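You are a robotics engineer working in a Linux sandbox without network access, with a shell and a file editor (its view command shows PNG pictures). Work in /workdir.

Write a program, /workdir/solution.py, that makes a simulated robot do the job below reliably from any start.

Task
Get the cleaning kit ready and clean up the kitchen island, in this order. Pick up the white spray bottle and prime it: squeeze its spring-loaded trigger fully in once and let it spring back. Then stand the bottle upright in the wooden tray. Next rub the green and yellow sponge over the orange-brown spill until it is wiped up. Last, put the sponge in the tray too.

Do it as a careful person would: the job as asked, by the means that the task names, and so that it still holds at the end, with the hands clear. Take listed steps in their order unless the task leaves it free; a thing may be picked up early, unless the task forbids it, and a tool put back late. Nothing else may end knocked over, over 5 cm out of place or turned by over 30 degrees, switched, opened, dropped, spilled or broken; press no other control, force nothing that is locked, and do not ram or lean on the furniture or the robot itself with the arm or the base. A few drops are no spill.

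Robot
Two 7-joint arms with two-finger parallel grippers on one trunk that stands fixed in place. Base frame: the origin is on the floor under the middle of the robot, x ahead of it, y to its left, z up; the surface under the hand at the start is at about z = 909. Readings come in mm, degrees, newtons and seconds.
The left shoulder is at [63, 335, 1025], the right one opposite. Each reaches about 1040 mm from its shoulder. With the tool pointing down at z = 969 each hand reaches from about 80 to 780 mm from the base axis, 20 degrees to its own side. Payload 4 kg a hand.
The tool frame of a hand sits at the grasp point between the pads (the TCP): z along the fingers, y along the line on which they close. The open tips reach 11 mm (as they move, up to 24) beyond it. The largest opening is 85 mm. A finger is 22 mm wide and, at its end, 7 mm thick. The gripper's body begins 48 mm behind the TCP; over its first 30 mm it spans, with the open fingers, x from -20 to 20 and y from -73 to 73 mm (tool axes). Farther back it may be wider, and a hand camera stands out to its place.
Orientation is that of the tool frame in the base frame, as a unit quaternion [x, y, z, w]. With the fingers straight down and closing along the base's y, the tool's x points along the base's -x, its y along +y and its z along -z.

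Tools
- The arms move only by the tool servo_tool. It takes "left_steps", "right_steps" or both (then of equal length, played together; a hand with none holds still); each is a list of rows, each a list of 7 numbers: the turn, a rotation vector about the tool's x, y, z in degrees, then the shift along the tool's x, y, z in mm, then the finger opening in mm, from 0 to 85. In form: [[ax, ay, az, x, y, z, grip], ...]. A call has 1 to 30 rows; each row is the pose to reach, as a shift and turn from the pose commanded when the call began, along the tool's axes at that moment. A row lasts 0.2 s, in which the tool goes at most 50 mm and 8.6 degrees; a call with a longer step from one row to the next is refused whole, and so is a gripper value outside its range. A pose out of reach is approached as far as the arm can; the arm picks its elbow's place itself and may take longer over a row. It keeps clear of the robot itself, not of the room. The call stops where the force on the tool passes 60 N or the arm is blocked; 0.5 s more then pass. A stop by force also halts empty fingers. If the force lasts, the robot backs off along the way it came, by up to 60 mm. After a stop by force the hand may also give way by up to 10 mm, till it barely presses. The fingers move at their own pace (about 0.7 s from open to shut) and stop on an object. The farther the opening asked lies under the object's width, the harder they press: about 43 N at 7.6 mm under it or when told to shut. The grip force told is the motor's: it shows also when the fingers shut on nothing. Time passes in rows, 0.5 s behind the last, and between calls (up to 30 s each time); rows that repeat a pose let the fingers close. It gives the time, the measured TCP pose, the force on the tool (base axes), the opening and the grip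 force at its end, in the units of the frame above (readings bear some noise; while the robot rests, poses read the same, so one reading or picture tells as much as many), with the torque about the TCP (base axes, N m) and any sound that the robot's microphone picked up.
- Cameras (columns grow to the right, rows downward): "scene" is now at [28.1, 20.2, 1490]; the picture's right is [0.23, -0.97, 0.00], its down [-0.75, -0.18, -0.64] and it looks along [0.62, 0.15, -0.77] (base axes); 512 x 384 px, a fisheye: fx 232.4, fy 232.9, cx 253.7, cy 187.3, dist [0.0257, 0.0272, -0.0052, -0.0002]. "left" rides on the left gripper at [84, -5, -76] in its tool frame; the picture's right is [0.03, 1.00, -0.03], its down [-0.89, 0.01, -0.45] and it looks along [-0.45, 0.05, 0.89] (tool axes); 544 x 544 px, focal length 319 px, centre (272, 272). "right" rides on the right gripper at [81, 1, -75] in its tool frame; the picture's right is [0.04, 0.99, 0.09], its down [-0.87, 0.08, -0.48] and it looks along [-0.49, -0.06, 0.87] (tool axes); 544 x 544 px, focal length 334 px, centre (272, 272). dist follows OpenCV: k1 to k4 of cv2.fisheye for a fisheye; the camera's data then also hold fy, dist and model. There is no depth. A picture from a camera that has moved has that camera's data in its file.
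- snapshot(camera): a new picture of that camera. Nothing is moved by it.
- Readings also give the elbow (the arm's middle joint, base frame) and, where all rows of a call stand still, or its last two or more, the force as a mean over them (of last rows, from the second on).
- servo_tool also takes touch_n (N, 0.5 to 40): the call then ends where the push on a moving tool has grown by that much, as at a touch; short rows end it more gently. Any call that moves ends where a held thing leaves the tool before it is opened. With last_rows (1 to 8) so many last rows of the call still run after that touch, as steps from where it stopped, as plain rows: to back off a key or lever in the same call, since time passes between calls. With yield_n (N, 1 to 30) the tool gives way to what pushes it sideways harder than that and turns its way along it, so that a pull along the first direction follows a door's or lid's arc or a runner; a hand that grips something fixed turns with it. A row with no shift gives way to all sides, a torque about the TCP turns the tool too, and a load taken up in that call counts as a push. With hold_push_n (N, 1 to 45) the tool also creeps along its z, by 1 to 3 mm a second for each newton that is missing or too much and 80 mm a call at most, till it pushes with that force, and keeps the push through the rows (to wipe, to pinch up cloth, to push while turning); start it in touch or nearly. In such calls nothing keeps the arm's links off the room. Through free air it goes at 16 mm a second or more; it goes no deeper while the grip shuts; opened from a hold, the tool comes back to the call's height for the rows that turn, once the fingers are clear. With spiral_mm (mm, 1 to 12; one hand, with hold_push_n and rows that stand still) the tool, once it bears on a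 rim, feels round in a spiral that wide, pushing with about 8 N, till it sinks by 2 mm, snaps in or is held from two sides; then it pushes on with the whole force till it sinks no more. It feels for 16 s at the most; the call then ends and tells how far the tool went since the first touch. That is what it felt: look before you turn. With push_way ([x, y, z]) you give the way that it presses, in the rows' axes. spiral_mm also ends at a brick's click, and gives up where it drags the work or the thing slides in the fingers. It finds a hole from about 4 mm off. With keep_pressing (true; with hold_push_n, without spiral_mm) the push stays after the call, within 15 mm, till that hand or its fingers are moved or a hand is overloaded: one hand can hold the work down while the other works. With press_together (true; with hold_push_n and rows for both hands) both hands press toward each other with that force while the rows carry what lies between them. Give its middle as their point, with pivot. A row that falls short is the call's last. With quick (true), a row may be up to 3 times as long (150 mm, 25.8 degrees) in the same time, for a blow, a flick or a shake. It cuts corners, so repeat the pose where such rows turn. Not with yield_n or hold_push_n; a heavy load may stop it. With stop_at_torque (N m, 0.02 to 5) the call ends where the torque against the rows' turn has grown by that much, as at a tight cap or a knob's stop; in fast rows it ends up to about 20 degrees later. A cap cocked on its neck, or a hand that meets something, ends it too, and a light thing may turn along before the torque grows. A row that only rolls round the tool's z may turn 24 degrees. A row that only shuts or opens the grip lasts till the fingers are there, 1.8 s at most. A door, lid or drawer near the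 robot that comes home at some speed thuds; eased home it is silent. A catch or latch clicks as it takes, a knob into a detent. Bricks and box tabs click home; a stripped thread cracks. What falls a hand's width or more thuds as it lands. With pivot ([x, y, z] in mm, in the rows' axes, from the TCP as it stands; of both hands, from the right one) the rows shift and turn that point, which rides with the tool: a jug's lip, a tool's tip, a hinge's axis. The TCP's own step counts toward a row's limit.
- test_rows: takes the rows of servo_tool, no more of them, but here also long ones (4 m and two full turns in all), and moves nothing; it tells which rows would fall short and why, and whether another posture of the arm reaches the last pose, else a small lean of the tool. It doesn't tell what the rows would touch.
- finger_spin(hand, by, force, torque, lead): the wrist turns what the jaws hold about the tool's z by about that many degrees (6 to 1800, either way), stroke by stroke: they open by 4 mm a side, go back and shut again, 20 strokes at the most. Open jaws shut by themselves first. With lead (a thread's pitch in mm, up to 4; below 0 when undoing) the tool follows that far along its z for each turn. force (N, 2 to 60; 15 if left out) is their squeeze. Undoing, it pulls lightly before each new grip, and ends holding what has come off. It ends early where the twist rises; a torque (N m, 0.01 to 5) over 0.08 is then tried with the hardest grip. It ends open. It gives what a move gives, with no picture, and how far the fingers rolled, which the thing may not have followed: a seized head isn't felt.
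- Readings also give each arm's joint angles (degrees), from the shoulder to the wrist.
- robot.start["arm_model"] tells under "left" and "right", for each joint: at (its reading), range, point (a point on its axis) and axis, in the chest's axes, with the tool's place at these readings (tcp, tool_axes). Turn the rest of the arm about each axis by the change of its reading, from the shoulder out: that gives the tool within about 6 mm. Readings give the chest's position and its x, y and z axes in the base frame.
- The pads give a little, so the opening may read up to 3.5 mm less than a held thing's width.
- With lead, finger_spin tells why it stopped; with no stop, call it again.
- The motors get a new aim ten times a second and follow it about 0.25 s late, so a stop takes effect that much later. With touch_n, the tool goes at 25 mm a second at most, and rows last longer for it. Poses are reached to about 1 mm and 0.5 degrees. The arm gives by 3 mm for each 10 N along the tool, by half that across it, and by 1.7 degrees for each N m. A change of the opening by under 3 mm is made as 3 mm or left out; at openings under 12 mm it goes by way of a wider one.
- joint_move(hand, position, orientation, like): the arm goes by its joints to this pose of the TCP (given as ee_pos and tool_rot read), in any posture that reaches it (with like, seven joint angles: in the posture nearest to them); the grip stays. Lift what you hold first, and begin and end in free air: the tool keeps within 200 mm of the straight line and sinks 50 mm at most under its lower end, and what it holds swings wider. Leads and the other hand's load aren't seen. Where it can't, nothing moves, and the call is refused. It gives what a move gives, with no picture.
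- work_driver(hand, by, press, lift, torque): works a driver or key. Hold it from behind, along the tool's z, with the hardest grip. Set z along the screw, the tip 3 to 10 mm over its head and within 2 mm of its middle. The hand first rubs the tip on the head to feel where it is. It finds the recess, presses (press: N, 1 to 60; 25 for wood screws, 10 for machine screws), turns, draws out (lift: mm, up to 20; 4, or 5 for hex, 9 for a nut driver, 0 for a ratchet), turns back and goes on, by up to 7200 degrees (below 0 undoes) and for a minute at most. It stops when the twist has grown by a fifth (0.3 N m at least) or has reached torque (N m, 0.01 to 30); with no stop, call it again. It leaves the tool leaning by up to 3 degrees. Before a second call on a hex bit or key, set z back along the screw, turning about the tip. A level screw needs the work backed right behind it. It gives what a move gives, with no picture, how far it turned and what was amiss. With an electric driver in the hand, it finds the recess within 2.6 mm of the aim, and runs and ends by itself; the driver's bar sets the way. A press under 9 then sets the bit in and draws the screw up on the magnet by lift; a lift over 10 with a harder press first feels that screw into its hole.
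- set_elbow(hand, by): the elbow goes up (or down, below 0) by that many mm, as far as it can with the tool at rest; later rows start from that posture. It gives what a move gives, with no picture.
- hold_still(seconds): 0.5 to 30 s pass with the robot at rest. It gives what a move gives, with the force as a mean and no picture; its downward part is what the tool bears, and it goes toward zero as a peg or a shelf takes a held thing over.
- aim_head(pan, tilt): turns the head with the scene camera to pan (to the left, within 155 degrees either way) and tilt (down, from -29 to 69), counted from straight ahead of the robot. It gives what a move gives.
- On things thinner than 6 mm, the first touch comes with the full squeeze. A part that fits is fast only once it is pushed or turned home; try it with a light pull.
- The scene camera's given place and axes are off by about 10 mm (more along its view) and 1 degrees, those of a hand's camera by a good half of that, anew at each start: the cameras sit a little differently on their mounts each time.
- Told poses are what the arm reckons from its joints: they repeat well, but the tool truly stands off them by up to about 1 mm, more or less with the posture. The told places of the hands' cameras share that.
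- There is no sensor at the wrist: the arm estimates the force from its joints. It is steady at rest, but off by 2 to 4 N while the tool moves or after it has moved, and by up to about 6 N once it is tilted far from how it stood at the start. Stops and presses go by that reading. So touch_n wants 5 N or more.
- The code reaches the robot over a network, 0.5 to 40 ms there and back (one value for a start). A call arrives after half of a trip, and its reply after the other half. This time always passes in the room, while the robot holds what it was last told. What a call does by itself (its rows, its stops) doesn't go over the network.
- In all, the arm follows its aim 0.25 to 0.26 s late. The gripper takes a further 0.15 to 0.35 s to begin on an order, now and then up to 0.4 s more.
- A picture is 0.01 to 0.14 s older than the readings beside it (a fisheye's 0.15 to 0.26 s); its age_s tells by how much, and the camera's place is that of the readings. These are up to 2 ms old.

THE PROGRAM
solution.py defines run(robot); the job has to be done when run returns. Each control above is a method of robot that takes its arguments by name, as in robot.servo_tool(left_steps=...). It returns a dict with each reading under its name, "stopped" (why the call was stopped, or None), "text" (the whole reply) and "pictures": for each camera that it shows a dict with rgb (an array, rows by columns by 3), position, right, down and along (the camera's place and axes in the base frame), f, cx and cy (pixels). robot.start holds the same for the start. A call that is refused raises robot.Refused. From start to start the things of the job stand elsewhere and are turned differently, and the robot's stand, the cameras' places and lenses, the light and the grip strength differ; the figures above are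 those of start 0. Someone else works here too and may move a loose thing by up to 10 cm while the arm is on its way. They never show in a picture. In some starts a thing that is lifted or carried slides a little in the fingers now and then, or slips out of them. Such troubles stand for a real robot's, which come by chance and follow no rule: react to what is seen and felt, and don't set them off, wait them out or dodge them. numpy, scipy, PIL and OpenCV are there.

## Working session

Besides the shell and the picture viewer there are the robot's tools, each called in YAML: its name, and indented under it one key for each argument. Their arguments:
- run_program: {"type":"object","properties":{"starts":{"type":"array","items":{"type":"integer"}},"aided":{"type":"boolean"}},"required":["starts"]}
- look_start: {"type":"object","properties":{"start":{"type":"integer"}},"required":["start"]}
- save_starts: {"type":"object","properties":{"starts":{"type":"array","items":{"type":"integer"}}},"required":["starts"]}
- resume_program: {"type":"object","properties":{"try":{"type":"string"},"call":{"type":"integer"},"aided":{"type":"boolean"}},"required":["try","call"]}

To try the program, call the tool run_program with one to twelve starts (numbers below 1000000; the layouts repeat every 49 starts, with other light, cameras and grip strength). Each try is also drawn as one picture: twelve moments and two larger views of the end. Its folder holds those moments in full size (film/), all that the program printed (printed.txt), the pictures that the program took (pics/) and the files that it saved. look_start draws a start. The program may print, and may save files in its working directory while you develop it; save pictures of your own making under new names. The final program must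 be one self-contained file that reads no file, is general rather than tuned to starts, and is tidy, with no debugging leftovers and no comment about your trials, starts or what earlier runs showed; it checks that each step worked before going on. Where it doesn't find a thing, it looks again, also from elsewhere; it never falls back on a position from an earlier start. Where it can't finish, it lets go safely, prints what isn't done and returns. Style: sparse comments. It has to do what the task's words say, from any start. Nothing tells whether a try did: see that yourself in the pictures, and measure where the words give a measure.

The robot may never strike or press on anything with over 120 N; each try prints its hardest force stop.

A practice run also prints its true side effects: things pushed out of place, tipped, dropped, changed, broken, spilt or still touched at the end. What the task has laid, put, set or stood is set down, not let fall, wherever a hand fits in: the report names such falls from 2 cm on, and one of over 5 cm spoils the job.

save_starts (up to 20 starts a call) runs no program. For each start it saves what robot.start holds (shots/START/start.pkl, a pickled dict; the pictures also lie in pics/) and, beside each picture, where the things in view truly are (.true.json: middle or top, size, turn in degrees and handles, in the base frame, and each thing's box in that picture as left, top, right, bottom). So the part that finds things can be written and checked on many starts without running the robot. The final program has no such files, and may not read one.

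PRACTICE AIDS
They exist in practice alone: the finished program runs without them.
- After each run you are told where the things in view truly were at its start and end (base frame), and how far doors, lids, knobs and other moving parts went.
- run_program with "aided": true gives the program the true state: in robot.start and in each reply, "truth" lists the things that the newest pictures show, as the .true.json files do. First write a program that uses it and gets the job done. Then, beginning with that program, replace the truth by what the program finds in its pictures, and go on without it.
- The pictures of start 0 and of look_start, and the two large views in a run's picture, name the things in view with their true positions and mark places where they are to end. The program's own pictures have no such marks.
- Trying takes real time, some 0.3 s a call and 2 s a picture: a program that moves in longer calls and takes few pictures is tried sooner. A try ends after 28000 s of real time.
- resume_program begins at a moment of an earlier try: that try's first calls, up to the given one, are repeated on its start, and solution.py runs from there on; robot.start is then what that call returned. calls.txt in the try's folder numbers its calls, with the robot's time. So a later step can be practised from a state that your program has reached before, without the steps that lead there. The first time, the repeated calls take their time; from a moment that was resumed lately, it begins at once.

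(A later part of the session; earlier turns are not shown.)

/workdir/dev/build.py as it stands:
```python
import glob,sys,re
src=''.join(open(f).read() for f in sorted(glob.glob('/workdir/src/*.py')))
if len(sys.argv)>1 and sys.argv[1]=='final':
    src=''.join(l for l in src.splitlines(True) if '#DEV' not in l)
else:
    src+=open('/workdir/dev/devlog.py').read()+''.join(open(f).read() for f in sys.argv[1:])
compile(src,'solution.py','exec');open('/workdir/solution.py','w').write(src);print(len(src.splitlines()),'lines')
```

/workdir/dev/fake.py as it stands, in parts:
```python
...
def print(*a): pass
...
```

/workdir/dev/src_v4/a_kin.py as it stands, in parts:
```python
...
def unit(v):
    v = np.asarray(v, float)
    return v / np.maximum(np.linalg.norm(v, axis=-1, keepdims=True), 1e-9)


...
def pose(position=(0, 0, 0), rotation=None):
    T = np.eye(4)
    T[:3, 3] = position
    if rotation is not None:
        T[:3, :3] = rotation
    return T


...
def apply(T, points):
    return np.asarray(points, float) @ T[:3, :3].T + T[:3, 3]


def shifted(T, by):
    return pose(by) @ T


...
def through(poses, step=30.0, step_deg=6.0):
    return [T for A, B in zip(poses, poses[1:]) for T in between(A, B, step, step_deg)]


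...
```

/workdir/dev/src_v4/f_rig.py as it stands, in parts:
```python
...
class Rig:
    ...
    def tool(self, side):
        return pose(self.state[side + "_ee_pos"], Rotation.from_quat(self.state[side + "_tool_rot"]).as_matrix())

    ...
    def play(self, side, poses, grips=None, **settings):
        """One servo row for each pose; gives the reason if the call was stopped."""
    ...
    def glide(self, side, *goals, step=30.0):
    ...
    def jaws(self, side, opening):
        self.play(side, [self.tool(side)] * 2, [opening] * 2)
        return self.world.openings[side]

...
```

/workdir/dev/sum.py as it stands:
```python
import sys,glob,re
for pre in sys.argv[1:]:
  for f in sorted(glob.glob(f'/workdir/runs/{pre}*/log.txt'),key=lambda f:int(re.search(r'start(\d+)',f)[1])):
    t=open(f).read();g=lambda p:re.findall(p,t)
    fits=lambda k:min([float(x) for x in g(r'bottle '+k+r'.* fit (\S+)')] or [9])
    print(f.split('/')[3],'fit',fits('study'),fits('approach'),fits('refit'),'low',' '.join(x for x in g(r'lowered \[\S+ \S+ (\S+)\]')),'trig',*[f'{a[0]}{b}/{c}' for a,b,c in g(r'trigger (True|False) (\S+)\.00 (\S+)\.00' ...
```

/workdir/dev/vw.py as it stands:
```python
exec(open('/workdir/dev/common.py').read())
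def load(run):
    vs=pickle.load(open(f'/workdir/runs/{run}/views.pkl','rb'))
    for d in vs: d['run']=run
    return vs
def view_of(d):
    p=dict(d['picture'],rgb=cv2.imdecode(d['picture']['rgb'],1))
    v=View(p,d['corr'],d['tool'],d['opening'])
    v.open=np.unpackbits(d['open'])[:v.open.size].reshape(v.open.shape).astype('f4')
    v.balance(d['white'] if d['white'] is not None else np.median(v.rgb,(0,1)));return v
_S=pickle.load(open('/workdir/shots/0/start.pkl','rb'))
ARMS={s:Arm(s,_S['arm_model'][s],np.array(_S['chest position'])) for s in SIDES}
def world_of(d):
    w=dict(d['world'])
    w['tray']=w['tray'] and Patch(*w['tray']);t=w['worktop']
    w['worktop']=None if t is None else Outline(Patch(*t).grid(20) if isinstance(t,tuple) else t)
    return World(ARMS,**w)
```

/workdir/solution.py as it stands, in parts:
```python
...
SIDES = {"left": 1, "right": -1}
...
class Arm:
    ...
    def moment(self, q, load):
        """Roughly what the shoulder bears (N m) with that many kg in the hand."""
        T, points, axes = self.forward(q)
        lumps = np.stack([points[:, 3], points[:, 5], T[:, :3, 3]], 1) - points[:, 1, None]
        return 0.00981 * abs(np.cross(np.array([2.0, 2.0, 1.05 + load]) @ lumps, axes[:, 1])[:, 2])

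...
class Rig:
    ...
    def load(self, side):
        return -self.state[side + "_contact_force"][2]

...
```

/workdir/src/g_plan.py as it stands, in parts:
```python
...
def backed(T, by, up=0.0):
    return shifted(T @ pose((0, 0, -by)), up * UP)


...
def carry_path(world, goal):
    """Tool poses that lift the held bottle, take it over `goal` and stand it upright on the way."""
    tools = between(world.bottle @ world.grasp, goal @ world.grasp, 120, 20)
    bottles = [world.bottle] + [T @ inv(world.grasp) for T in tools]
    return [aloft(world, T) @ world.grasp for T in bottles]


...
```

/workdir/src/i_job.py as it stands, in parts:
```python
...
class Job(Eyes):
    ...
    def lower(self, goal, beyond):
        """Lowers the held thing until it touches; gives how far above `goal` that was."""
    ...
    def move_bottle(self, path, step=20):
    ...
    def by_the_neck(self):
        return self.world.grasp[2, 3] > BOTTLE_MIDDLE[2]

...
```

run_program:
  starts: [237,204,225,239,215,226]
  aided: true

```text
start 237: the program crashed; ended at 75 s after 41 calls; force stops 0; side effects: spray cleaner is still touched; sponge was laid on the spill, not wiped over it; picture: runs/034_start237/film.png
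truly, at the start (base frame, mm): spray bottle middle [907.0, -82.0, 1050.0], turned 91.0 degrees; sponge middle [508.0, -200.0, 931.0]
truly, at the end (base frame, mm): spray bottle middle [911.0, -81.0, 1081.0], turned 91.0 degrees; spray bottle trigger middle [916.0, -115.0, 1173.0], turned to -0.0 degrees (shut 0.0, open 20.0); serving tray top [667.0, 414.0, 924.0], turned 173.0 degrees; sponge middle [508.0, -200.0, 931.0]
truly, parts that move: far island unit drawer slides from 0 (shut) to 475 (open) mm: 0 at the start, 0 to 0 on the way, 0 at the end; middle island unit drawer slides from 0 (shut) to 475 (open) mm: 0 at the start, 0 to 0 on the way, 0 at the end; spray bottle trigger turns from 0 (shut) to 20 (open) degrees: -0 at the start, -0 to -0 on the way, -0 at the end
Traceback (most recent call last):
  File "solution.py", line 2132, in run
    for _ in range(2): job.move_bottle(carry_path(w, goal))
                       ~~~~~~~~~~~~~~~^^^^^^^^^^^^^^^^^^^^^
  File "solution.py", line 1822, in move_bottle
    self.glide(self.world.holder, *part, step=step)
    ~~~~~~~~~~^^^^^^^^^^^^^^^^^^^^^^^^^^^^^^^^^^^^^
  File "solution.py", line 922, in glide
    raise Trouble(f"the {side} hand fell short: {stopped or 'out of reach'}")
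<run_path>.Trouble: the right hand fell short: stopped in row 4 (right hand): the arm was blocked; the commanded pose is now the measured one

start 204: the program ran to its end; ended at 49 s after 24 calls; force stops 0; side effects: sponge was laid on the spill, not wiped over it; picture: runs/034_start204/film.png
truly, at the start (base frame, mm): spray bottle middle [476.0, -190.0, 1043.0], turned 96.0 degrees; spray bottle trigger middle [480.0, -226.0, 1134.0], turned to -0.0 degrees (shut 0.0, open 20.0); serving tray top [679.0, 518.0, 918.0], turned 51.0 degrees; sponge middle [403.0, -43.0, 925.0]
truly, at the end (base frame, mm): spray bottle middle [476.0, -190.0, 1043.0], turned 96.0 degrees; spray bottle trigger middle [480.0, -226.0, 1134.0], turned to -0.0 degrees (shut 0.0, open 20.0); serving tray top [679.0, 518.0, 918.0], turned 51.0 degrees; sponge middle [403.0, -43.0, 925.0]; middle island unit drawer middle [604.0, 59.0, 786.0], slid to 0.0 (shut 0.0, open 475.0)
truly, parts that move: spray bottle trigger turns from 0 (shut) to 20 (open) degrees: -0 at the start, -0 to -0 on the way, -0 at the end; middle island unit drawer slides from 0 (shut) to 475 (open) mm: 0 at the start, 0 to 0 on the way, 0 at the end
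no way

start 225: the program ran to its end; ended at 252 s after 168 calls; force stops 0; side effects: sponge was laid on the spill, not wiped over it; picture: runs/034_start225/film.png
truly, at the start (base frame, mm): spray bottle middle [806.0, -326.0, 1040.0], turned 98.0 degrees; spray bottle trigger middle [811.0, -362.0, 1130.0], turned to -0.0 degrees (shut 0.0, open 20.0); sponge middle [658.0, -218.0, 921.0]
truly, at the end (base frame, mm): spray bottle middle [808.0, -324.0, 1040.0], turned 100.0 degrees; spray bottle trigger middle [815.0, -360.0, 1130.0], turned to -0.0 degrees (shut 0.0, open 20.0); serving tray top [805.0, 395.0, 913.0], turned 50.0 degrees; sponge middle [658.0, -218.0, 921.0]
truly, parts that move: spray bottle trigger turns from 0 (shut) to 20 (open) degrees: -0 at the start, -0 to -0 on the way, -0 at the end
right yaw -100 pitch 4 h 198 w 32.5 moved [ 2. -1.  0.] turn 0.0 tilt 1 0
right yaw -100 pitch 4 h 215 w 32.5 moved [0. 2. 0.] turn 0.0 tilt 0 0
right yaw -100 pitch 14 h 207 w 32.5 moved [0. 0. 0.] turn 0.0 tilt 0 0
right yaw -100 pitch 4 h 216 w 32.5 moved [-1.  1.  0.] turn -1.0 tilt 0 0
right yaw -110 pitch 4 h 202 w 32.5 moved [1. 0. 0.] turn 0.0 tilt 0 0

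start 239: the program crashed; ended at 111 s after 70 calls; force stops 0; side effects: spray cleaner is still touched; sponge was laid on the spill, not wiped over it; picture: runs/034_start239/film.png
truly, at the start (base frame, mm): spray bottle middle [895.0, -25.0, 1051.0], turned -89.0 degrees; sponge middle [590.0, -19.0, 932.0]
truly, at the end (base frame, mm): spray bottle middle [897.0, -26.0, 1117.0], turned -89.0 degrees; spray bottle trigger middle [897.0, 10.0, 1208.0], turned to -0.0 degrees (shut 0.0, open 20.0); serving tray top [679.0, 505.0, 925.0], turned 8.0 degrees; sponge middle [590.0, -19.0, 932.0]
truly, parts that move: far island unit drawer slides from 0 (shut) to 475 (open) mm: 0 at the start, 0 to 0 on the way, 0 at the end; middle island unit drawer slides from 0 (shut) to 475 (open) mm: 0 at the start, 0 to 0 on the way, 0 at the end; spray bottle trigger turns from 0 (shut) to 20 (open) degrees: -0 at the start, -0 to -0 on the way, -0 at the end
right yaw 110 pitch 4 h 197 w 30.0 moved [1. 0. 0.] turn 0.0 tilt 1 0
Traceback (most recent call last):
  File "solution.py", line 2132, in run
    for _ in range(2): job.move_bottle(carry_path(w, goal))
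                       ~~~~~~~~~~~~~~~^^^^^^^^^^^^^^^^^^^^^
  File "solution.py", line 1822, in move_bottle
    self.glide(self.world.holder, *part, step=step)
    ~~~~~~~~~~^^^^^^^^^^^^^^^^^^^^^^^^^^^^^^^^^^^^^
  File "solution.py", line 922, in glide
    raise Trouble(f"the {side} hand fell short: {stopped or 'out of reach'}")
<run_path>.Trouble: the right hand fell short: out of reach

start 215: the program ran to its end; ended at 360 s after 187 calls; force stops 0; side effects: sponge was laid on the spill, not wiped over it; picture: runs/034_start215/film.png
truly, at the start (base frame, mm): spray bottle middle [574.0, -130.0, 1040.0], turned -96.0 degrees; spray bottle trigger middle [579.0, -93.0, 1130.0], turned to -0.0 degrees (shut 0.0, open 20.0); sponge middle [458.0, -67.0, 922.0]
truly, at the end (base frame, mm): spray bottle middle [606.0, -144.0, 1040.0], turned -107.0 degrees; spray bottle trigger middle [617.0, -108.0, 1131.0], turned to -0.0 degrees (shut 0.0, open 20.0); serving tray top [844.0, 374.0, 915.0], turned -31.0 degrees; sponge middle [458.0, -67.0, 922.0]; middle island unit drawer middle [631.0, -71.0, 783.0], slid to 0.0 (shut 0.0, open 475.0)
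truly, parts that move: spray bottle trigger turns from 0 (shut) to 20 (open) degrees: -0 at the start, -0 to -0 on the way, -0 at the end; middle island unit drawer slides from 0 (shut) to 475 (open) mm: 0 at the start, 0 to 0 on the way, 0 at the end; near island unit drawer slides from 0 (shut) to 475 (open) mm: 0 at the start, 0 to 0 on the way, 0 at the end
left yaw 100 pitch 4 h 198 w 32.4 moved [ 1. -1.  0.] turn 0.0 tilt 1 0
left yaw 80 pitch 3 h 217 w 32.4 moved [ 4. -4. -1.] turn -1.0 tilt 3 0
left yaw 110 pitch 4 h 207 w 32.4 moved [ 4.  2. -1.] turn 0.0 tilt 1 0
left yaw 89 pitch 4 h 217 w 32.7 moved [ 3. -6. -1.] turn 0.0 tilt 3 0
right yaw 80 pitch 3 h 202 w 32.4 moved [ 7. -1. -1.] turn 0.0 tilt 3 0

start 226: the program ran to its end; ended at 282 s after 172 calls; force stops 0; side effects: sponge was laid on the spill, not wiped over it; picture: runs/034_start226/film.png
truly, at the start (base frame, mm): spray bottle middle [701.0, 68.0, 1050.0], turned -82.0 degrees; serving tray top [556.0, 549.0, 923.0], turned 108.0 degrees; sponge middle [524.0, 238.0, 931.0]; wooden tray middle [556.0, 549.0, 939.0], turned 108.0 degrees
truly, at the end (base frame, mm): spray bottle middle [707.0, 68.0, 1050.0], turned -84.0 degrees; spray bottle trigger middle [703.0, 104.0, 1140.0], turned to -0.0 degrees (shut 0.0, open 20.0); serving tray top [556.0, 549.0, 923.0], turned 108.0 degrees; sponge middle [524.0, 238.0, 931.0]; middle island unit drawer middle [622.0, 79.0, 792.0], slid to 0.0 (shut 0.0, open 475.0)
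truly, parts that move: spray bottle trigger turns from 0 (shut) to 20 (open) degrees: -0 at the start, -0 to -0 on the way, -0 at the end; far island unit drawer slides from 0 (shut) to 475 (open) mm: 0 at the start, 0 to 0 on the way, 0 at the end; middle island unit drawer slides from 0 (shut) to 475 (open) mm: 0 at the start, 0 to 0 on the way, 0 at the end; near island unit drawer slides from 0 (shut) to 475 (open) mm: 0 at the start, 0 to 0 on the way, 0 at the end
right yaw 100 pitch 4 h 198 w 32.5 moved [2. 0. 0.] turn 0.0 tilt 1 0
right yaw 100 pitch 4 h 218 w 32.5 moved [-6. -4. -1.] turn 2.0 tilt 3 0
right yaw 100 pitch 4 h 207 w 32.5 moved [2. 2. 0.] turn 0.0 tilt 1 0
left yaw 100 pitch 4 h 216 w 32.5 moved [ 4. -2.  0.] turn 0.0 tilt 2 0
right yaw 100 pitch 4 h 203 w 32.5 moved [4. 2. 0.] turn 0.0 tilt 1 0
```

```bash
cd /workdir; for s in 237 239; do tail -6 runs/034_start$s/log.txt | cut -c1-230; echo; done; cat > /tmp/q2.py <<'E'
import pickle, numpy as np, sys, re
sys.path.insert(0,'/workdir')
from solution import *
st=pickle.load(open('shots/25/start.pkl','rb'))
arms={s[0]:Arm(s,st['arm_model'][s],np.array(st['chest position'])) for s in SIDES}
for s in (237,239):
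    for l in open(f'runs/034_start{s}/log.txt').read().split('\n')[-5:]:
        m=re.search(r'servo (\w) .* q (\[.*?\])',l)
        if m: q=np.array(eval(m[2]),float); print(s,q,arms[m[1]].moment(q,.8))
E
python3 /tmp/q2.py; cat dev/exp_sag.py | head -40
```

```text
 36    67   . servo r [896.9 -76.7 1105.0] q [41, 58, 20, 54, -92, -43, 63] w 56.40 0.10 F [-0.1 -0.4 3.7]  
 37    69   . servo r [897.7 -76.1 1105.2] q [40, 59, 20, 54, -92, -43, 63] w 30.80 36.00 F [1.0 1.0 3.7]  
 38    71   . servo r [897.8 -76.7 1106.0] q [41, 59, 21, 54, -91, -43, 63] w 38.00 0.00 F [1.8 0.1 3.5]  
 39    72   . servo r [897.8 -76.7 1114.7] q [40, 58, 20, 54, -92, -43, 64] w 38.00 0.00 F [1.6 0.7 2.2]  
 40    73   . servo r [897.8 -76.4 1115.0] q [40, 58, 20, 54, -92, -43, 64] w 32.40 36.80 F [1.9 1.3 3.0]  
 41    75   . servo r [905.3 -73.6 1146.3] q [38, 57, 16, 47, -99, -44, 79] w 32.40 36.60 F [0.3 -0.4 -6.3]  !! stops so far: 1 stopped in row 4 (right hand): the arm was blocked; the commanded pose is now the measured one stopped

 65   104   . servo r [889.0 -28.0 1104.2] q [25, 49, 1, 74, -28, -32, 22] w 30.80 41.90 F [-1.9 -0.1 0.7]  
 66   105   . servo r [889.0 -28.0 1104.2] q [25, 49, 1, 74, -28, -32, 22] w 38.00 0.10 F [-1.1 -0.1 1.2]  
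 67   108   . servo r [889.1 -28.6 1131.7] q [26, 47, 2, 73, -30, -28, 24] w 38.00 0.10 F [-1.4 -0.1 -1.7]  
 68   109   . servo r [889.3 -28.2 1132.1] q [26, 47, 2, 72, -31, -28, 24] w 32.40 41.90 F [-3.4 -0.5 0.5]  
 69   110   . servo r [889.8 -26.1 1184.3] q [29, 43, 7, 68, -38, -21, 30] w 32.40 42.10 F [-2.7 0.7 -8.3]  
 70   111   . servo r [889.3 -30.6 1198.4] q [29, 42, 8, 68, -39, -19, 31] w 32.40 41.60 F [-1.4 0.2 -7.2]  

237 [ 41.  59.  21.  54. -91. -43.  63.] [34.34787122]
237 [ 40.  58.  20.  54. -92. -43.  64.] [34.24922808]
237 [ 40.  58.  20.  54. -92. -43.  64.] [34.24922808]
237 [ 38.  57.  16.  47. -99. -44.  79.] [34.80539113]
239 [ 26.  47.   2.  73. -30. -28.  24.] [33.35950068]
239 [ 26.  47.   2.  72. -31. -28.  24.] [33.4572392]
239 [ 29.  43.   7.  68. -38. -21.  30.] [32.8807435]
239 [ 29.  42.   8.  68. -39. -19.  31.] [32.62731594]

def run(robot):
    job = Job(robot); world = job.world
    try:
        job.unfold(); job.study_tray(); job.take_bottle()
        side = world.holder; arm = world.arms[side]
        best = None
        for a in range(-40, 41, 10):
            way = rot_z(float(a)) @ unit((job.tool(side)[:3, 3] - arm.shoulder) * [1, 1, 0])
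            pts = world.bottle[:3, 3] + np.outer(np.arange(0, 300, 20), way)
            if world.tray.outside(pts).min() > 70 and (best is None or abs(a) < best[0]): best = abs(a), way
        way = best[1]
        job.call('hold_still', seconds=1); f0 = job.state[side + '_contact_force'][2]
        job.play(side, through([job.tool(side), shifted(job.tool(side), 45 * UP)], 15))
        for k in range(30):
            M = arm.moment(world.joints[side], .8)[0]; z = job.tool(side)[2, 3]
            if job.play(side, through([job.tool(side), shifted(job.tool(side), way * (40 if M < 31 else 10))], 10)): break
            job.call('hold_still', seconds=2)
            dev_log('SAG', float(arm.moment(world.joints[side], .8)[0]), float(job.tool(side)[2, 3] - z), float(job.state[side + '_contact_force'][2] - f0), world.joints[side][3])
            if world.bottle[2, 3] < world.level + 20 or world.joints[side][3] < 20: break
    finally: dev_end()
```

```bash
cd /workdir; cat dev/exp_up.py | head -30; cat > dev/exp_top.py <<'E'

_duck = Job.duck_trigger
def _topple(self, side):
    Job.duck_trigger = _duck
    _duck(self, side)
    self.jaws(side, 56)
    T = self.tool(side)
    self.glide(side, backed(T, 75), step=15); self.jaws(side, 10)
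    B = self.world.bottle; y = B[:3, 1] * np.sign(B[:3, 1] @ T[:3, 2])
    at = apply(B, [0, 0, 150]) - 22 * T[:3, 2]
    self.play(side, through([self.tool(side), pose(at - 70 * y, T[:3, :3]), pose(at + 30 * y, T[:3, :3])], 8))
    self.glide(side, backed(T, 115, 60), step=15)
    print('PUSHED OVER')
Job.duck_trigger = _topple
E
python3 dev/build.py dev/exp_top.py
```

```text
def run(robot):
    job = Job(robot)
    job.unfold()
    for s in SIDES: job.park(s)
    job.head_view(job.ahead, 0.0)
    job.head_view(job.ahead + 30, 0.0)
    for s in SIDES:
        T = pose([330, 480 * SIDES[s], 1350], hand_axes(-25.0 * SIDES[s], -45.0))
        q, _, strain = job.world.options(s, [T], swivels=(0, 25))
        if len(q):
            job.travel(s, q[strain.argmin()], T)
        else:
            job.swing(s, np.array([20, -35, 0, 110, 0, -30, 0.0]))
        job.snap(s)
    dev_end()
2122 lines
```

run_program:
  starts: [237,225,239,233,246,207]
  aided: true

```text
start 237: the program ran to its end; ended at 195 s after 102 calls; force stops 0; side effects: spray cleaner tipped; sponge was laid on the spill, not wiped over it; picture: runs/035_start237/film.png
truly, at the start (base frame, mm): spray bottle middle [907.0, -82.0, 1050.0], turned 91.0 degrees; sponge middle [508.0, -200.0, 931.0]
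truly, at the end (base frame, mm): spray bottle middle [919.0, 91.0, 943.0], turned 143.0 degrees; spray bottle trigger middle [1002.0, 141.0, 940.0], turned to -0.0 degrees (shut 0.0, open 20.0); serving tray top [667.0, 414.0, 924.0], turned 173.0 degrees; sponge middle [508.0, -200.0, 931.0]; wooden tray middle [667.0, 414.0, 940.0], turned 173.0 degrees; middle island unit drawer middle [624.0, 52.0, 793.0], slid to 0.0 (shut 0.0, open 475.0)
truly, parts that move: spray bottle trigger turns from 0 (shut) to 20 (open) degrees: -0 at the start, -0 to -0 on the way, -0 at the end; far island unit drawer slides from 0 (shut) to 475 (open) mm: 0 at the start, 0 to 0 on the way, 0 at the end; middle island unit drawer slides from 0 (shut) to 475 (open) mm: 0 at the start, 0 to 0 on the way, 0 at the end; near island unit drawer slides from 0 (shut) to 475 (open) mm: 0 at the start, 0 to 0 on the way, 0 at the end
PUSHED OVER
Setback: no way to take the bottle
Setback: no way to take the bottle
Setback: no way to take the bottle
Setback: no way to take the bottle
Setback: no way to take the bottle
Setback: no way to take the bottle
Setback: no way to take the bottle
Setback: no way to take the bottle
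Setback: no way to take the bottle
Setback: no way to take the bottle
Setback: no way to take the bottle
Setback: no way to take the bottle
Setback: no way to take the bottle
Setback: no way to take the bottle
Setback: no way to take the bottle
Not done: priming the bottle, standing the bottle in the tray, wiping up the spill, putting the sponge in the tray.

start 225: the program ran to its end; ended at 197 s after 105 calls; force stops 0; side effects: spray cleaner tipped; sponge was laid on the spill, not wiped over it; picture: runs/035_start225/film.png
truly, at the start (base frame, mm): spray bottle middle [806.0, -326.0, 1040.0], turned 98.0 degrees; spray bottle trigger middle [811.0, -362.0, 1130.0], turned to -0.0 degrees (shut 0.0, open 20.0); sponge middle [658.0, -218.0, 921.0]
truly, at the end (base frame, mm): spray bottle middle [899.0, 43.0, 932.0], turned 159.0 degrees; spray bottle trigger middle [965.0, 114.0, 930.0], turned to -0.0 degrees (shut 0.0, open 20.0); serving tray top [805.0, 395.0, 913.0], turned 50.0 degrees; sponge middle [658.0, -218.0, 921.0]; wooden tray middle [805.0, 395.0, 929.0], turned 50.0 degrees
truly, parts that move: spray bottle trigger turns from 0 (shut) to 20 (open) degrees: -0 at the start, -0 to -0 on the way, -0 at the end
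PUSHED OVER
Setback: no way to take the bottle
Setback: no way to take the bottle
Setback: no way to take the bottle
Setback: no way to take the bottle
Setback: no way to take the bottle
Setback: no way to take the bottle
Setback: no way to take the bottle
Setback: no way to take the bottle
Setback: no way to take the bottle
Setback: no way to take the bottle
Setback: no way to take the bottle
Setback: no way to take the bottle
Setback: no way to take the bottle
Setback: no way to take the bottle
Setback: no way to take the bottle
Not done: priming the bottle, standing the bottle in the tray, wiping up the spill, putting the sponge in the tray.

start 239: the program ran to its end; ended at 342 s after 166 calls; force stops 0; side effects: none; picture: runs/035_start239/film.png
truly, at the start (base frame, mm): spray bottle middle [895.0, -25.0, 1051.0], turned -89.0 degrees; sponge middle [590.0, -19.0, 932.0]
truly, at the end (base frame, mm): spray bottle middle [775.0, 559.0, 1060.0], turned -163.0 degrees; spray bottle trigger middle [810.0, 569.0, 1150.0], turned to -0.0 degrees (shut 0.0, open 20.0); serving tray top [679.0, 505.0, 925.0], turned 8.0 degrees; sponge middle [621.0, 480.0, 941.0]
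truly, parts that move: far island unit drawer slides from 0 (shut) to 475 (open) mm: 0 at the start, 0 to 0 on the way, 0 at the end; middle island unit drawer slides from 0 (shut) to 475 (open) mm: 0 at the start, 0 to 0 on the way, 0 at the end; spray bottle trigger turns from 0 (shut) to 20 (open) degrees: -0 at the start, -0 to 20 on the way, -0 at the end; near island unit drawer slides from 0 (shut) to 475 (open) mm: 0 at the start, 0 to 0 on the way, 0 at the end
PUSHED OVER
All done.

start 233: the program ran to its end; ended at 199 s after 104 calls; force stops 0; side effects: spray cleaner tipped; sponge was laid on the spill, not wiped over it; picture: runs/035_start233/film.png
truly, at the start (base frame, mm): spray bottle middle [743.0, -211.0, 1040.0], turned 25.0 degrees; serving tray top [795.0, 378.0, 913.0], turned 80.0 degrees; sponge middle [543.0, 3.0, 921.0]; middle island unit drawer middle [480.0, -28.0, 782.0], slid to 0.0 (shut 0.0, open 475.0)
truly, at the end (base frame, mm): spray bottle middle [867.0, 73.0, 932.0], turned 121.0 degrees; spray bottle trigger middle [963.0, 87.0, 930.0], turned to -0.0 degrees (shut 0.0, open 20.0); serving tray top [795.0, 378.0, 913.0], turned 80.0 degrees; sponge middle [543.0, 3.0, 921.0]; wooden tray middle [795.0, 378.0, 928.0], turned 80.0 degrees; middle island unit drawer middle [480.0, -28.0, 782.0], slid to 0.0 (shut 0.0, open 475.0)
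truly, parts that move: middle island unit drawer slides from 0 (shut) to 475 (open) mm: 0 at the start, 0 to 0 on the way, 0 at the end; spray bottle trigger turns from 0 (shut) to 20 (open) degrees: -0 at the start, -0 to -0 on the way, -0 at the end
PUSHED OVER
Setback: no way to take the bottle
Setback: no way to take the bottle
Setback: no way to take the bottle
Setback: no way to take the bottle
Setback: no way to take the bottle
Setback: no way to take the bottle
Setback: no way to take the bottle
Setback: no way to take the bottle
Setback: no way to take the bottle
Setback: no way to take the bottle
Setback: no way to take the bottle
Setback: no way to take the bottle
Setback: no way to take the bottle
Setback: no way to take the bottle
Setback: no way to take the bottle
Not done: priming the bottle, standing the bottle in the tray, wiping up the spill, putting the sponge in the tray.

start 246: the program ran to its end; ended at 194 s after 104 calls; force stops 0; side effects: spray cleaner tipped; sponge was laid on the spill, not wiped over it; picture: runs/035_start246/film.png
truly, at the start (base frame, mm): spray bottle middle [766.0, -5.0, 1050.0], turned 65.0 degrees; sponge middle [496.0, -294.0, 931.0]
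truly, at the end (base frame, mm): spray bottle middle [896.0, 49.0, 942.0], turned 124.0 degrees; spray bottle trigger middle [991.0, 70.0, 940.0], turned to -0.0 degrees (shut 0.0, open 20.0); serving tray top [680.0, 383.0, 923.0], turned -82.0 degrees; sponge middle [496.0, -294.0, 931.0]; wooden tray middle [680.0, 383.0, 938.0], turned -82.0 degrees; middle island unit drawer middle [623.0, -22.0, 792.0], slid to 0.0 (shut 0.0, open 475.0)
truly, parts that move: spray bottle trigger turns from 0 (shut) to 20 (open) degrees: -0 at the start, -0 to -0 on the way, -0 at the end; middle island unit drawer slides from 0 (shut) to 475 (open) mm: 0 at the start, 0 to 0 on the way, 0 at the end; near island unit drawer slides from 0 (shut) to 475 (open) mm: 0 at the start, 0 to 0 on the way, 0 at the end
PUSHED OVER
Setback: no way to take the bottle
Setback: no way to take the bottle
Setback: no way to take the bottle
Setback: no way to take the bottle
Setback: no way to take the bottle
Setback: no way to take the bottle
Setback: no way to take the bottle
Setback: no way to take the bottle
Setback: no way to take the bottle
Setback: no way to take the bottle
Setback: no way to take the bottle
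Setback: no way to take the bottle
Setback: no way to take the bottle
Setback: no way to take the bottle
Setback: no way to take the bottle
Not done: priming the bottle, standing the bottle in the tray, wiping up the spill, putting the sponge in the tray.

start 207: the program ran to its end; ended at 380 s after 171 calls; force stops 0; side effects: none; picture: runs/035_start207/film.png
truly, at the start (base frame, mm): spray bottle middle [845.0, 41.0, 1042.0], turned -102.0 degrees; serving tray top [591.0, 544.0, 915.0], turned -145.0 degrees; sponge middle [724.0, 110.0, 923.0]; middle island unit drawer middle [645.0, 57.0, 784.0], slid to 0.0 (shut 0.0, open 475.0)
truly, at the end (base frame, mm): spray bottle middle [698.0, 591.0, 1050.0], turned 151.0 degrees; spray bottle trigger middle [730.0, 573.0, 1140.0], turned to -0.0 degrees (shut 0.0, open 20.0); serving tray top [591.0, 544.0, 915.0], turned -145.0 degrees; sponge middle [561.0, 501.0, 931.0]
truly, parts that move: middle island unit drawer slides from 0 (shut) to 475 (open) mm: 0 at the start, 0 to 0 on the way, 0 at the end; spray bottle trigger turns from 0 (shut) to 20 (open) degrees: -0 at the start, -0 to 20 on the way, -0 at the end; near island unit drawer slides from 0 (shut) to 475 (open) mm: 0 at the start, 0 to 0 on the way, 0 at the end; far island unit drawer slides from 0 (shut) to 475 (open) mm: 0 at the start, 0 to 0 on the way, 0 at the end
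PUSHED OVER
All done.
```

```bash
cd /workdir; for s in 239 207; do grep " plan \|bottle study\|refit\|lowered" runs/035_start$s/log.txt | cut -c1-130 | sed -n 5,13p; echo; done; cat > dev/exp_top.py <<'E'

_duck = Job.duck_trigger
def _topple(self, side):
    Job.duck_trigger = _duck
    w = self.world
    goal = shifted(w.bottle, -150 * unit(self.tool(side)[:3, 2] * [1, 1, 0]))
    self.move_bottle(carry_path(w, goal)); self.move_bottle(carry_path(w, goal)); self.lower(goal, 12)
    h = w.holder
    _duck(self, side)
    self.jaws(side, 56)
    T = self.tool(side)
    self.glide(side, backed(T, 75), step=15); self.jaws(side, 10)
    B = goal; y = B[:3, 1] * np.sign(B[:3, 1] @ T[:3, 2])
    at = apply(B, [0, 0, 150]) - 22 * T[:3, 2]
    self.play(side, through([self.tool(side), pose(at - 70 * y, T[:3, :3]), pose(at + 30 * y, T[:3, :3])], 8))
    self.glide(side, backed(T, 60, 90), step=15)
    w.holder, w.bottle = None, goal
    print('PUSHED OVER')
_db = Job.draw_back
def _draw(self, side):
    if self.world.holder == side and self.by_the_neck():
        Job.draw_back = _db; _topple(self, side)
    _db(self, side)
Job.draw_back = _draw
E
python3 dev/build.py dev/exp_top.py
```

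```text
 55   106 bottle study [804.3 -61.9 945.5] -155.77 91.23 fit 0.86 err [0.8 0.1 -0.5 0.2 0.2 0.0]
 55   106 plan right [4.0 -6.9 186.9] [-0.5 0.9 0.1] [-3.7 50.0 -29.4 37.5 24.6 68.2 -82.2]
 70   137 bottle refit [817.5 -56.3 922.1] -157.59 9.29 fit 0.88 err [2.1 -1.4 1.3 -0.6 1.3 0.0]
 73   141 bottle refit [740.4 -88.7 1002.5] -165.28 0.45 fit 0.89 err [1.8 -1.5 0.3 -0.3 -0.6 0.0]
 76   149 lowered [-0.7 0.4 1.9]
 83   161 bottle study [741.4 -86.4 915.7] -165.05 0.03 fit 0.81 err [1.8 0.3 -0.5 -1.1 0.0 0.0]
 83   161 plan left [10.0 -0.0 80.0] [-1.0 0.0 -0.2] [60.9 46.8 -3.1 67.8 -96.1 -74.4 68.1]
102   204 bottle refit [700.8 -45.8 1001.9] 150.33 0.24 fit 0.91 err [0.6 0.4 0.7 0.3 0.2 0.0]
104   207 bottle refit [701.8 -45.1 1001.9] 147.56 0.48 fit 0.82 err [0.8 0.4 -0.3 -2.4 0.5 0.0]

 61   127 bottle study [684.7 -74.5 938.8] 174.84 90.82 fit 0.86 err [-0.0 -4.0 2.8 -0.2 -0.2 0.0]
 61   127 plan right [3.9 -6.7 189.9] [-0.5 0.8 -0.2] [-2.8 14.9 3.3 96.8 -23.5 43.3 -72.6]
 77   166 bottle refit [681.3 -48.5 907.9] -156.96 2.45 fit 0.85 err [1.4 -1.0 0.7 -1.0 1.4 0.0]
 80   170 bottle refit [667.8 -31.5 995.0] -165.17 0.64 fit 0.87 err [1.1 -0.9 0.8 -0.2 0.6 0.0]
 83   178 lowered [0.0 0.5 -0.1]
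 92   201 bottle study [664.1 -30.6 907.5] -164.15 0.01 fit 0.86 err [1.6 -3.9 0.3 -0.1 0.0 0.0]
 92   201 plan left [10.0 -0.0 80.0] [-1.0 0.0 -0.2] [64.8 38.1 -4.2 87.2 -96.0 -78.5 56.2]
106   235 bottle refit [711.7 -28.1 993.7] 151.52 0.66 fit 0.87 err [-0.1 1.5 1.5 0.5 0.7 0.0]
108   238 bottle refit [711.0 -28.7 993.8] 150.95 0.56 fit 0.82 err [0.5 1.0 0.6 -0.0 0.6 0.0]

2132 lines
```

run_program:
  starts: [237,246,233]
  aided: true

```text
start 237: the program ran to its end; ended at 345 s after 164 calls; force stops 0; side effects: none; picture: runs/036_start237/film.png
truly, at the start (base frame, mm): spray bottle middle [907.0, -82.0, 1050.0], turned 91.0 degrees; sponge middle [508.0, -200.0, 931.0]
truly, at the end (base frame, mm): spray bottle middle [774.0, 436.0, 1059.0], turned 150.0 degrees; serving tray top [667.0, 414.0, 924.0], turned 173.0 degrees; sponge middle [599.0, 387.0, 940.0]
truly, parts that move: spray bottle trigger turns from 0 (shut) to 20 (open) degrees: -0 at the start, -0 to 20 on the way, -0 at the end; far island unit drawer slides from 0 (shut) to 475 (open) mm: 0 at the start, 0 to 0 on the way, 0 at the end; middle island unit drawer slides from 0 (shut) to 475 (open) mm: 0 at the start, 0 to 0 on the way, 0 at the end; near island unit drawer slides from 0 (shut) to 475 (open) mm: 0 at the start, 0 to 0 on the way, 0 at the end
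PUSHED OVER
All done.

start 246: the program ran to its end; ended at 224 s after 115 calls; force stops 0; side effects: spray cleaner tipped; sponge was laid on the spill, not wiped over it; picture: runs/036_start246/film.png
truly, at the start (base frame, mm): spray bottle middle [766.0, -5.0, 1050.0], turned 65.0 degrees; sponge middle [496.0, -294.0, 931.0]
truly, at the end (base frame, mm): spray bottle middle [766.0, 93.0, 942.0], turned 98.0 degrees; spray bottle trigger middle [860.0, 68.0, 940.0], turned to -0.0 degrees (shut 0.0, open 20.0); serving tray top [680.0, 386.0, 923.0], turned -82.0 degrees; sponge middle [496.0, -294.0, 931.0]; middle island unit drawer middle [623.0, -22.0, 792.0], slid to 0.0 (shut 0.0, open 475.0)
truly, parts that move: spray bottle trigger turns from 0 (shut) to 20 (open) degrees: -0 at the start, -0 to -0 on the way, -0 at the end; middle island unit drawer slides from 0 (shut) to 475 (open) mm: 0 at the start, 0 to 0 on the way, 0 at the end; near island unit drawer slides from 0 (shut) to 475 (open) mm: 0 at the start, 0 to 0 on the way, 0 at the end
PUSHED OVER
Setback: no way to take the bottle
Setback: no way to take the bottle
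Setback: no way to take the bottle
Setback: no way to take the bottle
Setback: no way to take the bottle
Setback: no way to take the bottle
Setback: no way to take the bottle
Setback: no way to take the bottle
Setback: no way to take the bottle
Setback: no way to take the bottle
Setback: no way to take the bottle
Setback: no way to take the bottle
Setback: no way to take the bottle
Setback: no way to take the bottle
Setback: no way to take the bottle
Not done: priming the bottle, standing the bottle in the tray, wiping up the spill, putting the sponge in the tray.

start 233: the program ran to its end; ended at 359 s after 170 calls; force stops 0; side effects: none; picture: runs/036_start233/film.png
truly, at the start (base frame, mm): spray bottle middle [743.0, -211.0, 1040.0], turned 25.0 degrees; serving tray top [795.0, 378.0, 913.0], turned 80.0 degrees; sponge middle [543.0, 3.0, 921.0]; middle island unit drawer middle [480.0, -28.0, 782.0], slid to 0.0 (shut 0.0, open 475.0)
truly, at the end (base frame, mm): spray bottle middle [792.0, 471.0, 1048.0], turned 137.0 degrees; spray bottle trigger middle [818.0, 446.0, 1139.0], turned to -0.0 degrees (shut 0.0, open 20.0); serving tray top [795.0, 378.0, 913.0], turned 80.0 degrees; sponge middle [789.0, 251.0, 930.0]
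truly, parts that move: middle island unit drawer slides from 0 (shut) to 475 (open) mm: 0 at the start, 0 to 0 on the way, 0 at the end; spray bottle trigger turns from 0 (shut) to 20 (open) degrees: -0 at the start, -0 to 20 on the way, -0 at the end; near island unit drawer slides from 0 (shut) to 475 (open) mm: 0 at the start, 0 to 0 on the way, 0 at the end; far island unit drawer slides from 0 (shut) to 475 (open) mm: 0 at the start, 0 to 0 on the way, 0 at the end
PUSHED OVER
All done.
```

```bash
cd /workdir; for s in 237 233; do grep " plan \|refit\|lowered" runs/036_start$s/log.txt | cut -c1-130 | sed -n 8,12p; echo; done; python3 dev/build.py; (timeout 500 python3 dev/fake.py 0 60 1 | cut -c1-170 | tail -8)
```

```text
 78   162 bottle refit [669.2 -95.8 917.5] 74.34 2.70 fit 0.87 err [-0.0 1.2 0.2 1.3 -0.3 0.0]
 81   168 bottle refit [750.0 -24.8 1003.4] 104.56 0.38 fit 0.86 err [-1.2 0.8 1.2 0.6 -0.6 0.0]
 84   177 lowered [0.6 -0.8 1.3]
 91   188 plan left [10.0 -0.0 80.0] [-1.0 0.0 -0.2] [-4.0 46.7 2.7 67.4 98.1 -78.2 -67.8]
102   212 bottle refit [791.0 108.5 996.1] 123.79 1.18 fit 0.92 err [-1.0 -0.7 -0.1 2.8 0.2 0.0]

 82   172 bottle refit [698.4 -131.9 911.7] 139.57 7.24 fit 0.84 err [-0.8 -0.1 0.5 0.6 -0.8 0.0]
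 85   177 bottle refit [747.1 -58.2 992.3] 135.02 0.23 fit 0.85 err [-1.6 -0.1 0.1 1.0 -0.8 0.0]
 88   185 lowered [1.0 0.3 1.4]
 95   197 plan left [10.0 -0.0 80.0] [-1.0 0.0 -0.2] [11.0 26.9 -1.5 109.5 51.9 -42.3 -33.5]
107   222 bottle refit [796.6 75.5 993.5] 121.00 0.67 fit 0.92 err [0.2 -0.2 1.3 1.0 0.7 0.0]

2108 lines
done 60 [100.    2.4   4.1]
```

run_program:
  starts: [237,235,223,286,335,384]

```text
start 237: the program ran to its end; ended at 257 s after 125 calls; force stops 0; side effects: none; picture: runs/037_start237/film.png
truly, at the start (base frame, mm): spray bottle middle [907.0, -82.0, 1050.0], turned 91.0 degrees; sponge middle [508.0, -200.0, 931.0]
truly, at the end (base frame, mm): spray bottle middle [775.0, 437.0, 1059.0], turned 149.0 degrees; serving tray top [667.0, 414.0, 924.0], turned 173.0 degrees; sponge middle [601.0, 386.0, 940.0]
truly, parts that move: spray bottle trigger turns from 0 (shut) to 20 (open) degrees: -0 at the start, -0 to 20 on the way, -0 at the end; far island unit drawer slides from 0 (shut) to 475 (open) mm: 0 at the start, 0 to 0 on the way, 0 at the end; middle island unit drawer slides from 0 (shut) to 475 (open) mm: 0 at the start, 0 to 0 on the way, 0 at the end; near island unit drawer slides from 0 (shut) to 475 (open) mm: 0 at the start, 0 to 0 on the way, 0 at the end
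All done.

start 235: the program ran to its end; ended at 271 s after 133 calls; force stops 0; side effects: none; picture: runs/037_start235/film.png
truly, at the start (base frame, mm): spray bottle middle [608.0, 163.0, 1046.0], turned 175.0 degrees; serving tray top [512.0, 571.0, 920.0], turned 92.0 degrees; sponge middle [475.0, -36.0, 927.0]; wooden tray middle [512.0, 571.0, 935.0], turned 92.0 degrees
truly, at the end (base frame, mm): spray bottle middle [531.0, 670.0, 1054.0], turned 153.0 degrees; serving tray top [512.0, 571.0, 920.0], turned 92.0 degrees; sponge middle [552.0, 487.0, 936.0]
truly, parts that move: far island unit drawer slides from 0 (shut) to 475 (open) mm: 0 at the start, 0 to 0 on the way, 0 at the end; middle island unit drawer slides from 0 (shut) to 475 (open) mm: 0 at the start, 0 to 0 on the way, 0 at the end; spray bottle trigger turns from 0 (shut) to 20 (open) degrees: -0 at the start, -0 to 20 on the way, -0 at the end; near island unit drawer slides from 0 (shut) to 475 (open) mm: 0 at the start, 0 to 0 on the way, 0 at the end
All done.

start 223: the program ran to its end; ended at 210 s after 101 calls; force stops 0; side effects: none; picture: runs/037_start223/film.png
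truly, at the start (base frame, mm): spray bottle middle [589.0, 14.0, 1042.0], turned 56.0 degrees; spray bottle trigger middle [568.0, -17.0, 1132.0], turned to -0.0 degrees (shut 0.0, open 20.0); serving tray top [499.0, 415.0, 916.0], turned 177.0 degrees; sponge middle [438.0, 62.0, 923.0]; wooden tray middle [499.0, 415.0, 931.0], turned 177.0 degrees
truly, at the end (base frame, mm): spray bottle middle [592.0, 372.0, 1050.0], turned 47.0 degrees; spray bottle trigger middle [567.0, 345.0, 1141.0], turned to -0.0 degrees (shut 0.0, open 20.0); serving tray top [499.0, 415.0, 916.0], turned 177.0 degrees; sponge middle [396.0, 387.0, 932.0]
truly, parts that move: spray bottle trigger turns from 0 (shut) to 20 (open) degrees: -0 at the start, -0 to 20 on the way, -0 at the end; far island unit drawer slides from 0 (shut) to 475 (open) mm: 0 at the start, 0 to 0 on the way, 0 at the end; middle island unit drawer slides from 0 (shut) to 475 (open) mm: 0 at the start, 0 to 0 on the way, 0 at the end; near island unit drawer slides from 0 (shut) to 475 (open) mm: 0 at the start, 0 to 0 on the way, 0 at the end
All done.

start 286: the program ran to its end; ended at 272 s after 131 calls; force stops 0; side effects: none; picture: runs/037_start286/film.png
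truly, at the start (base frame, mm): spray bottle middle [907.0, -82.0, 1050.0], turned 91.0 degrees; sponge middle [508.0, -200.0, 931.0]
truly, at the end (base frame, mm): spray bottle middle [788.0, 381.0, 1059.0], turned 122.0 degrees; serving tray top [667.0, 414.0, 924.0], turned 173.0 degrees; sponge middle [611.0, 457.0, 940.0]
truly, parts that move: spray bottle trigger turns from 0 (shut) to 20 (open) degrees: -0 at the start, -0 to 20 on the way, -0 at the end; middle island unit drawer slides from 0 (shut) to 475 (open) mm: 0 at the start, 0 to 0 on the way, 0 at the end; near island unit drawer slides from 0 (shut) to 475 (open) mm: 0 at the start, 0 to 0 on the way, 0 at the end; far island unit drawer slides from 0 (shut) to 475 (open) mm: 0 at the start, 0 to 0 on the way, 0 at the end
All done.

start 335: the program ran to its end; ended at 278 s after 132 calls; force stops 0; side effects: none; picture: runs/037_start335/film.png
truly, at the start (base frame, mm): spray bottle middle [907.0, -82.0, 1050.0], turned 91.0 degrees; serving tray top [667.0, 414.0, 924.0], turned 173.0 degrees; sponge middle [508.0, -200.0, 931.0]
truly, at the end (base frame, mm): spray bottle middle [782.0, 383.0, 1059.0], turned 122.0 degrees; serving tray top [667.0, 414.0, 924.0], turned 173.0 degrees; sponge middle [607.0, 458.0, 940.0]
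truly, parts that move: spray bottle trigger turns from 0 (shut) to 20 (open) degrees: -0 at the start, -0 to 20 on the way, -0 at the end; middle island unit drawer slides from 0 (shut) to 475 (open) mm: 0 at the start, 0 to 0 on the way, 0 at the end; far island unit drawer slides from 0 (shut) to 475 (open) mm: 0 at the start, 0 to 0 on the way, 0 at the end; near island unit drawer slides from 0 (shut) to 475 (open) mm: 0 at the start, 0 to 0 on the way, 0 at the end
All done.

start 384: the program ran to its end; ended at 277 s after 132 calls; force stops 0; side effects: none; picture: runs/037_start384/film.png
truly, at the start (base frame, mm): spray bottle middle [907.0, -82.0, 1050.0], turned 91.0 degrees; sponge middle [508.0, -200.0, 931.0]
truly, at the end (base frame, mm): spray bottle middle [783.0, 382.0, 1059.0], turned 121.0 degrees; serving tray top [667.0, 414.0, 924.0], turned 173.0 degrees; sponge middle [607.0, 458.0, 940.0]
truly, parts that move: spray bottle trigger turns from 0 (shut) to 20 (open) degrees: -0 at the start, -0 to 20 on the way, -0 at the end; middle island unit drawer slides from 0 (shut) to 475 (open) mm: 0 at the start, 0 to 0 on the way, 0 at the end; near island unit drawer slides from 0 (shut) to 475 (open) mm: 0 at the start, 0 to 0 on the way, 0 at the end; far island unit drawer slides from 0 (shut) to 475 (open) mm: 0 at the start, 0 to 0 on the way, 0 at the end
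All done.
```

```bash
cd /workdir; for s in 237 223 286; do echo $s; grep -m1 -B1 -A5 "lowered" runs/037_start$s/log.txt | cut -c1-150; done; python3 dev/sum.py 037 | cut -c1-220; for s in 237 233; do grep " plan " runs/036_start$s/log.txt | sed -n 2p | cut -c1-70; done
```

```text
237
 43    83   . servo r [744.7 -28.7 1107.2] q [0, 39, -22, 103, 21, -46, 1] w 30.40 36.90 F [1.0 -0.6 -0.7] {'touch_n': 12} !! stopped in row 24 (right
 43    83 lowered [1.2 -0.0 2.3]
 44    85   . servo r [745.1 -29.1 1107.9] q [0, 39, -22, 103, 21, -46, 1] w 38.80 1.20 F [0.4 -1.6 2.6]  
 45    86   . servo r [744.4 -29.3 1102.7] q [1, 39, -22, 104, 21, -47, 2] w 39.20 1.80 F [1.4 -2.2 6.8] {'touch_n': 12} 
 46    89   . servo r [744.4 -30.1 1101.2] q [1, 39, -22, 104, 21, -47, 2] w 56.00 0.10 F [-0.7 0.1 2.7]  
 47    92   . servo r [650.0 -94.5 1163.2] q [-9, 22, -25, 120, 28, -47, -6] w 56.00 0.00 F [0.6 1.4 1.4]  
 48    93   . servo r [649.9 -94.5 1163.2] q [-9, 22, -25, 120, 28, -47, -6] w 84.80 0.00 F [0.9 1.0 1.3]  
223
 61   127   . servo r [586.3 364.7 977.6] q [57, 54, 4, 78, -11, -30, 4] w 56.80 44.50 F [-1.7 1.7 2.2] {'touch_n': 12} !! stopped in row 25 (right ha
 61   127 lowered [-0.1 -0.0 -1.3]
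 62   130   . servo r [586.4 364.8 976.9] q [57, 54, 5, 78, -11, -29, 5] w 85.10 0.20 F [-1.4 0.4 2.7]  
 63   133   . servo r [512.2 281.4 1064.0] q [60, 35, 5, 100, -13, -32, 7] w 85.10 0.00 F [-1.8 2.0 3.7]  
 63   133 STEP take_bottle
 64   134   . joint r [456.8 186.8 1144.6] q [56, 14, 0, 112, -19, -19, 15] w 85.10 0.10 F [-0.5 2.1 4.9]  
 65   134 bottle study [594.5 373.7 915.3] 46.36 0.01 fit 0.82 err 
286
 46    94   . servo r [757.1 -18.8 1104.5] q [0, 40, -24, 100, 20, -42, 1] w 30.40 31.50 F [2.0 0.8 1.7] {'touch_n': 12} !! stopped in row 27 (right h
 46    94 lowered [-0.3 0.9 -2.5]
 47    96   . servo r [757.6 -19.7 1104.3] q [0, 40, -24, 100, 20, -42, 1] w 38.80 0.00 F [-0.1 1.1 3.2]  
 48    97   . servo r [757.2 -18.9 1102.2] q [0, 40, -24, 100, 20, -42, 1] w 38.80 0.10 F [0.1 0.1 2.9] {'touch_n': 12} 
 49    98   . servo r [756.6 -19.0 1102.2] q [0, 40, -24, 100, 20, -42, 1] w 56.00 0.10 F [0.1 1.9 1.8]  
 50   101   . servo r [662.4 -85.7 1170.2] q [-11, 22, -29, 116, 27, -42, -8] w 56.00 0.10 F [1.8 1.6 1.1]  
 51   102   . servo r [662.7 -84.2 1170.2] q [-11, 22, -28, 116, 27, -42, -8] w 84.80 0.00 F [1.2 0.5 2.3]  
037_start223 fit 0.81 0.67 0.85 low -1.3 -0.9 trig T21/1 stain 2970:1.00 0:1.00 cal 0.97 0.90 T 0 PRED 0 
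037_start235 fit 0.91 0.78 0.81 low -0.7 -0.3 2.6 trig T20/0 stain 3004:1.00 0:1.00 cal 0.92 0.99 T 0 PRED 0 
037_start237 fit 0.78 0.74 0.83 low 2.3 0.1 0.6 trig T20/0 stain 3032:1.00 0:1.00 cal 0.97 0.92 T 0 PRED 0 
037_start286 fit 0.8 0.66 0.82 low -2.5 -1.3 -1.8 trig T21/0 stain 3008:1.00 0:1.00 cal 0.95 0.99 T 0 PRED 0 
037_start335 fit 0.84 0.74 0.79 low 0.7 0.1 -2.1 trig T20/0 stain 3055:1.00 0:1.00 cal 0.98 0.99 T 0 PRED 0 
037_start384 fit 0.88 0.69 0.82 low 2.2 0.7 1.4 trig T21/0 stain 2977:1.00 0:1.00 cal 0.96 0.96 T 0 PRED 0 
 61   120 plan left [4.0 6.9 186.9] [-0.5 -0.9 0.1] [16.5 48.7 -0.6 36
 65   133 plan left [4.0 6.9 186.9] [-0.5 -0.9 0.1] [10.2 48.9 -30.1 4
```

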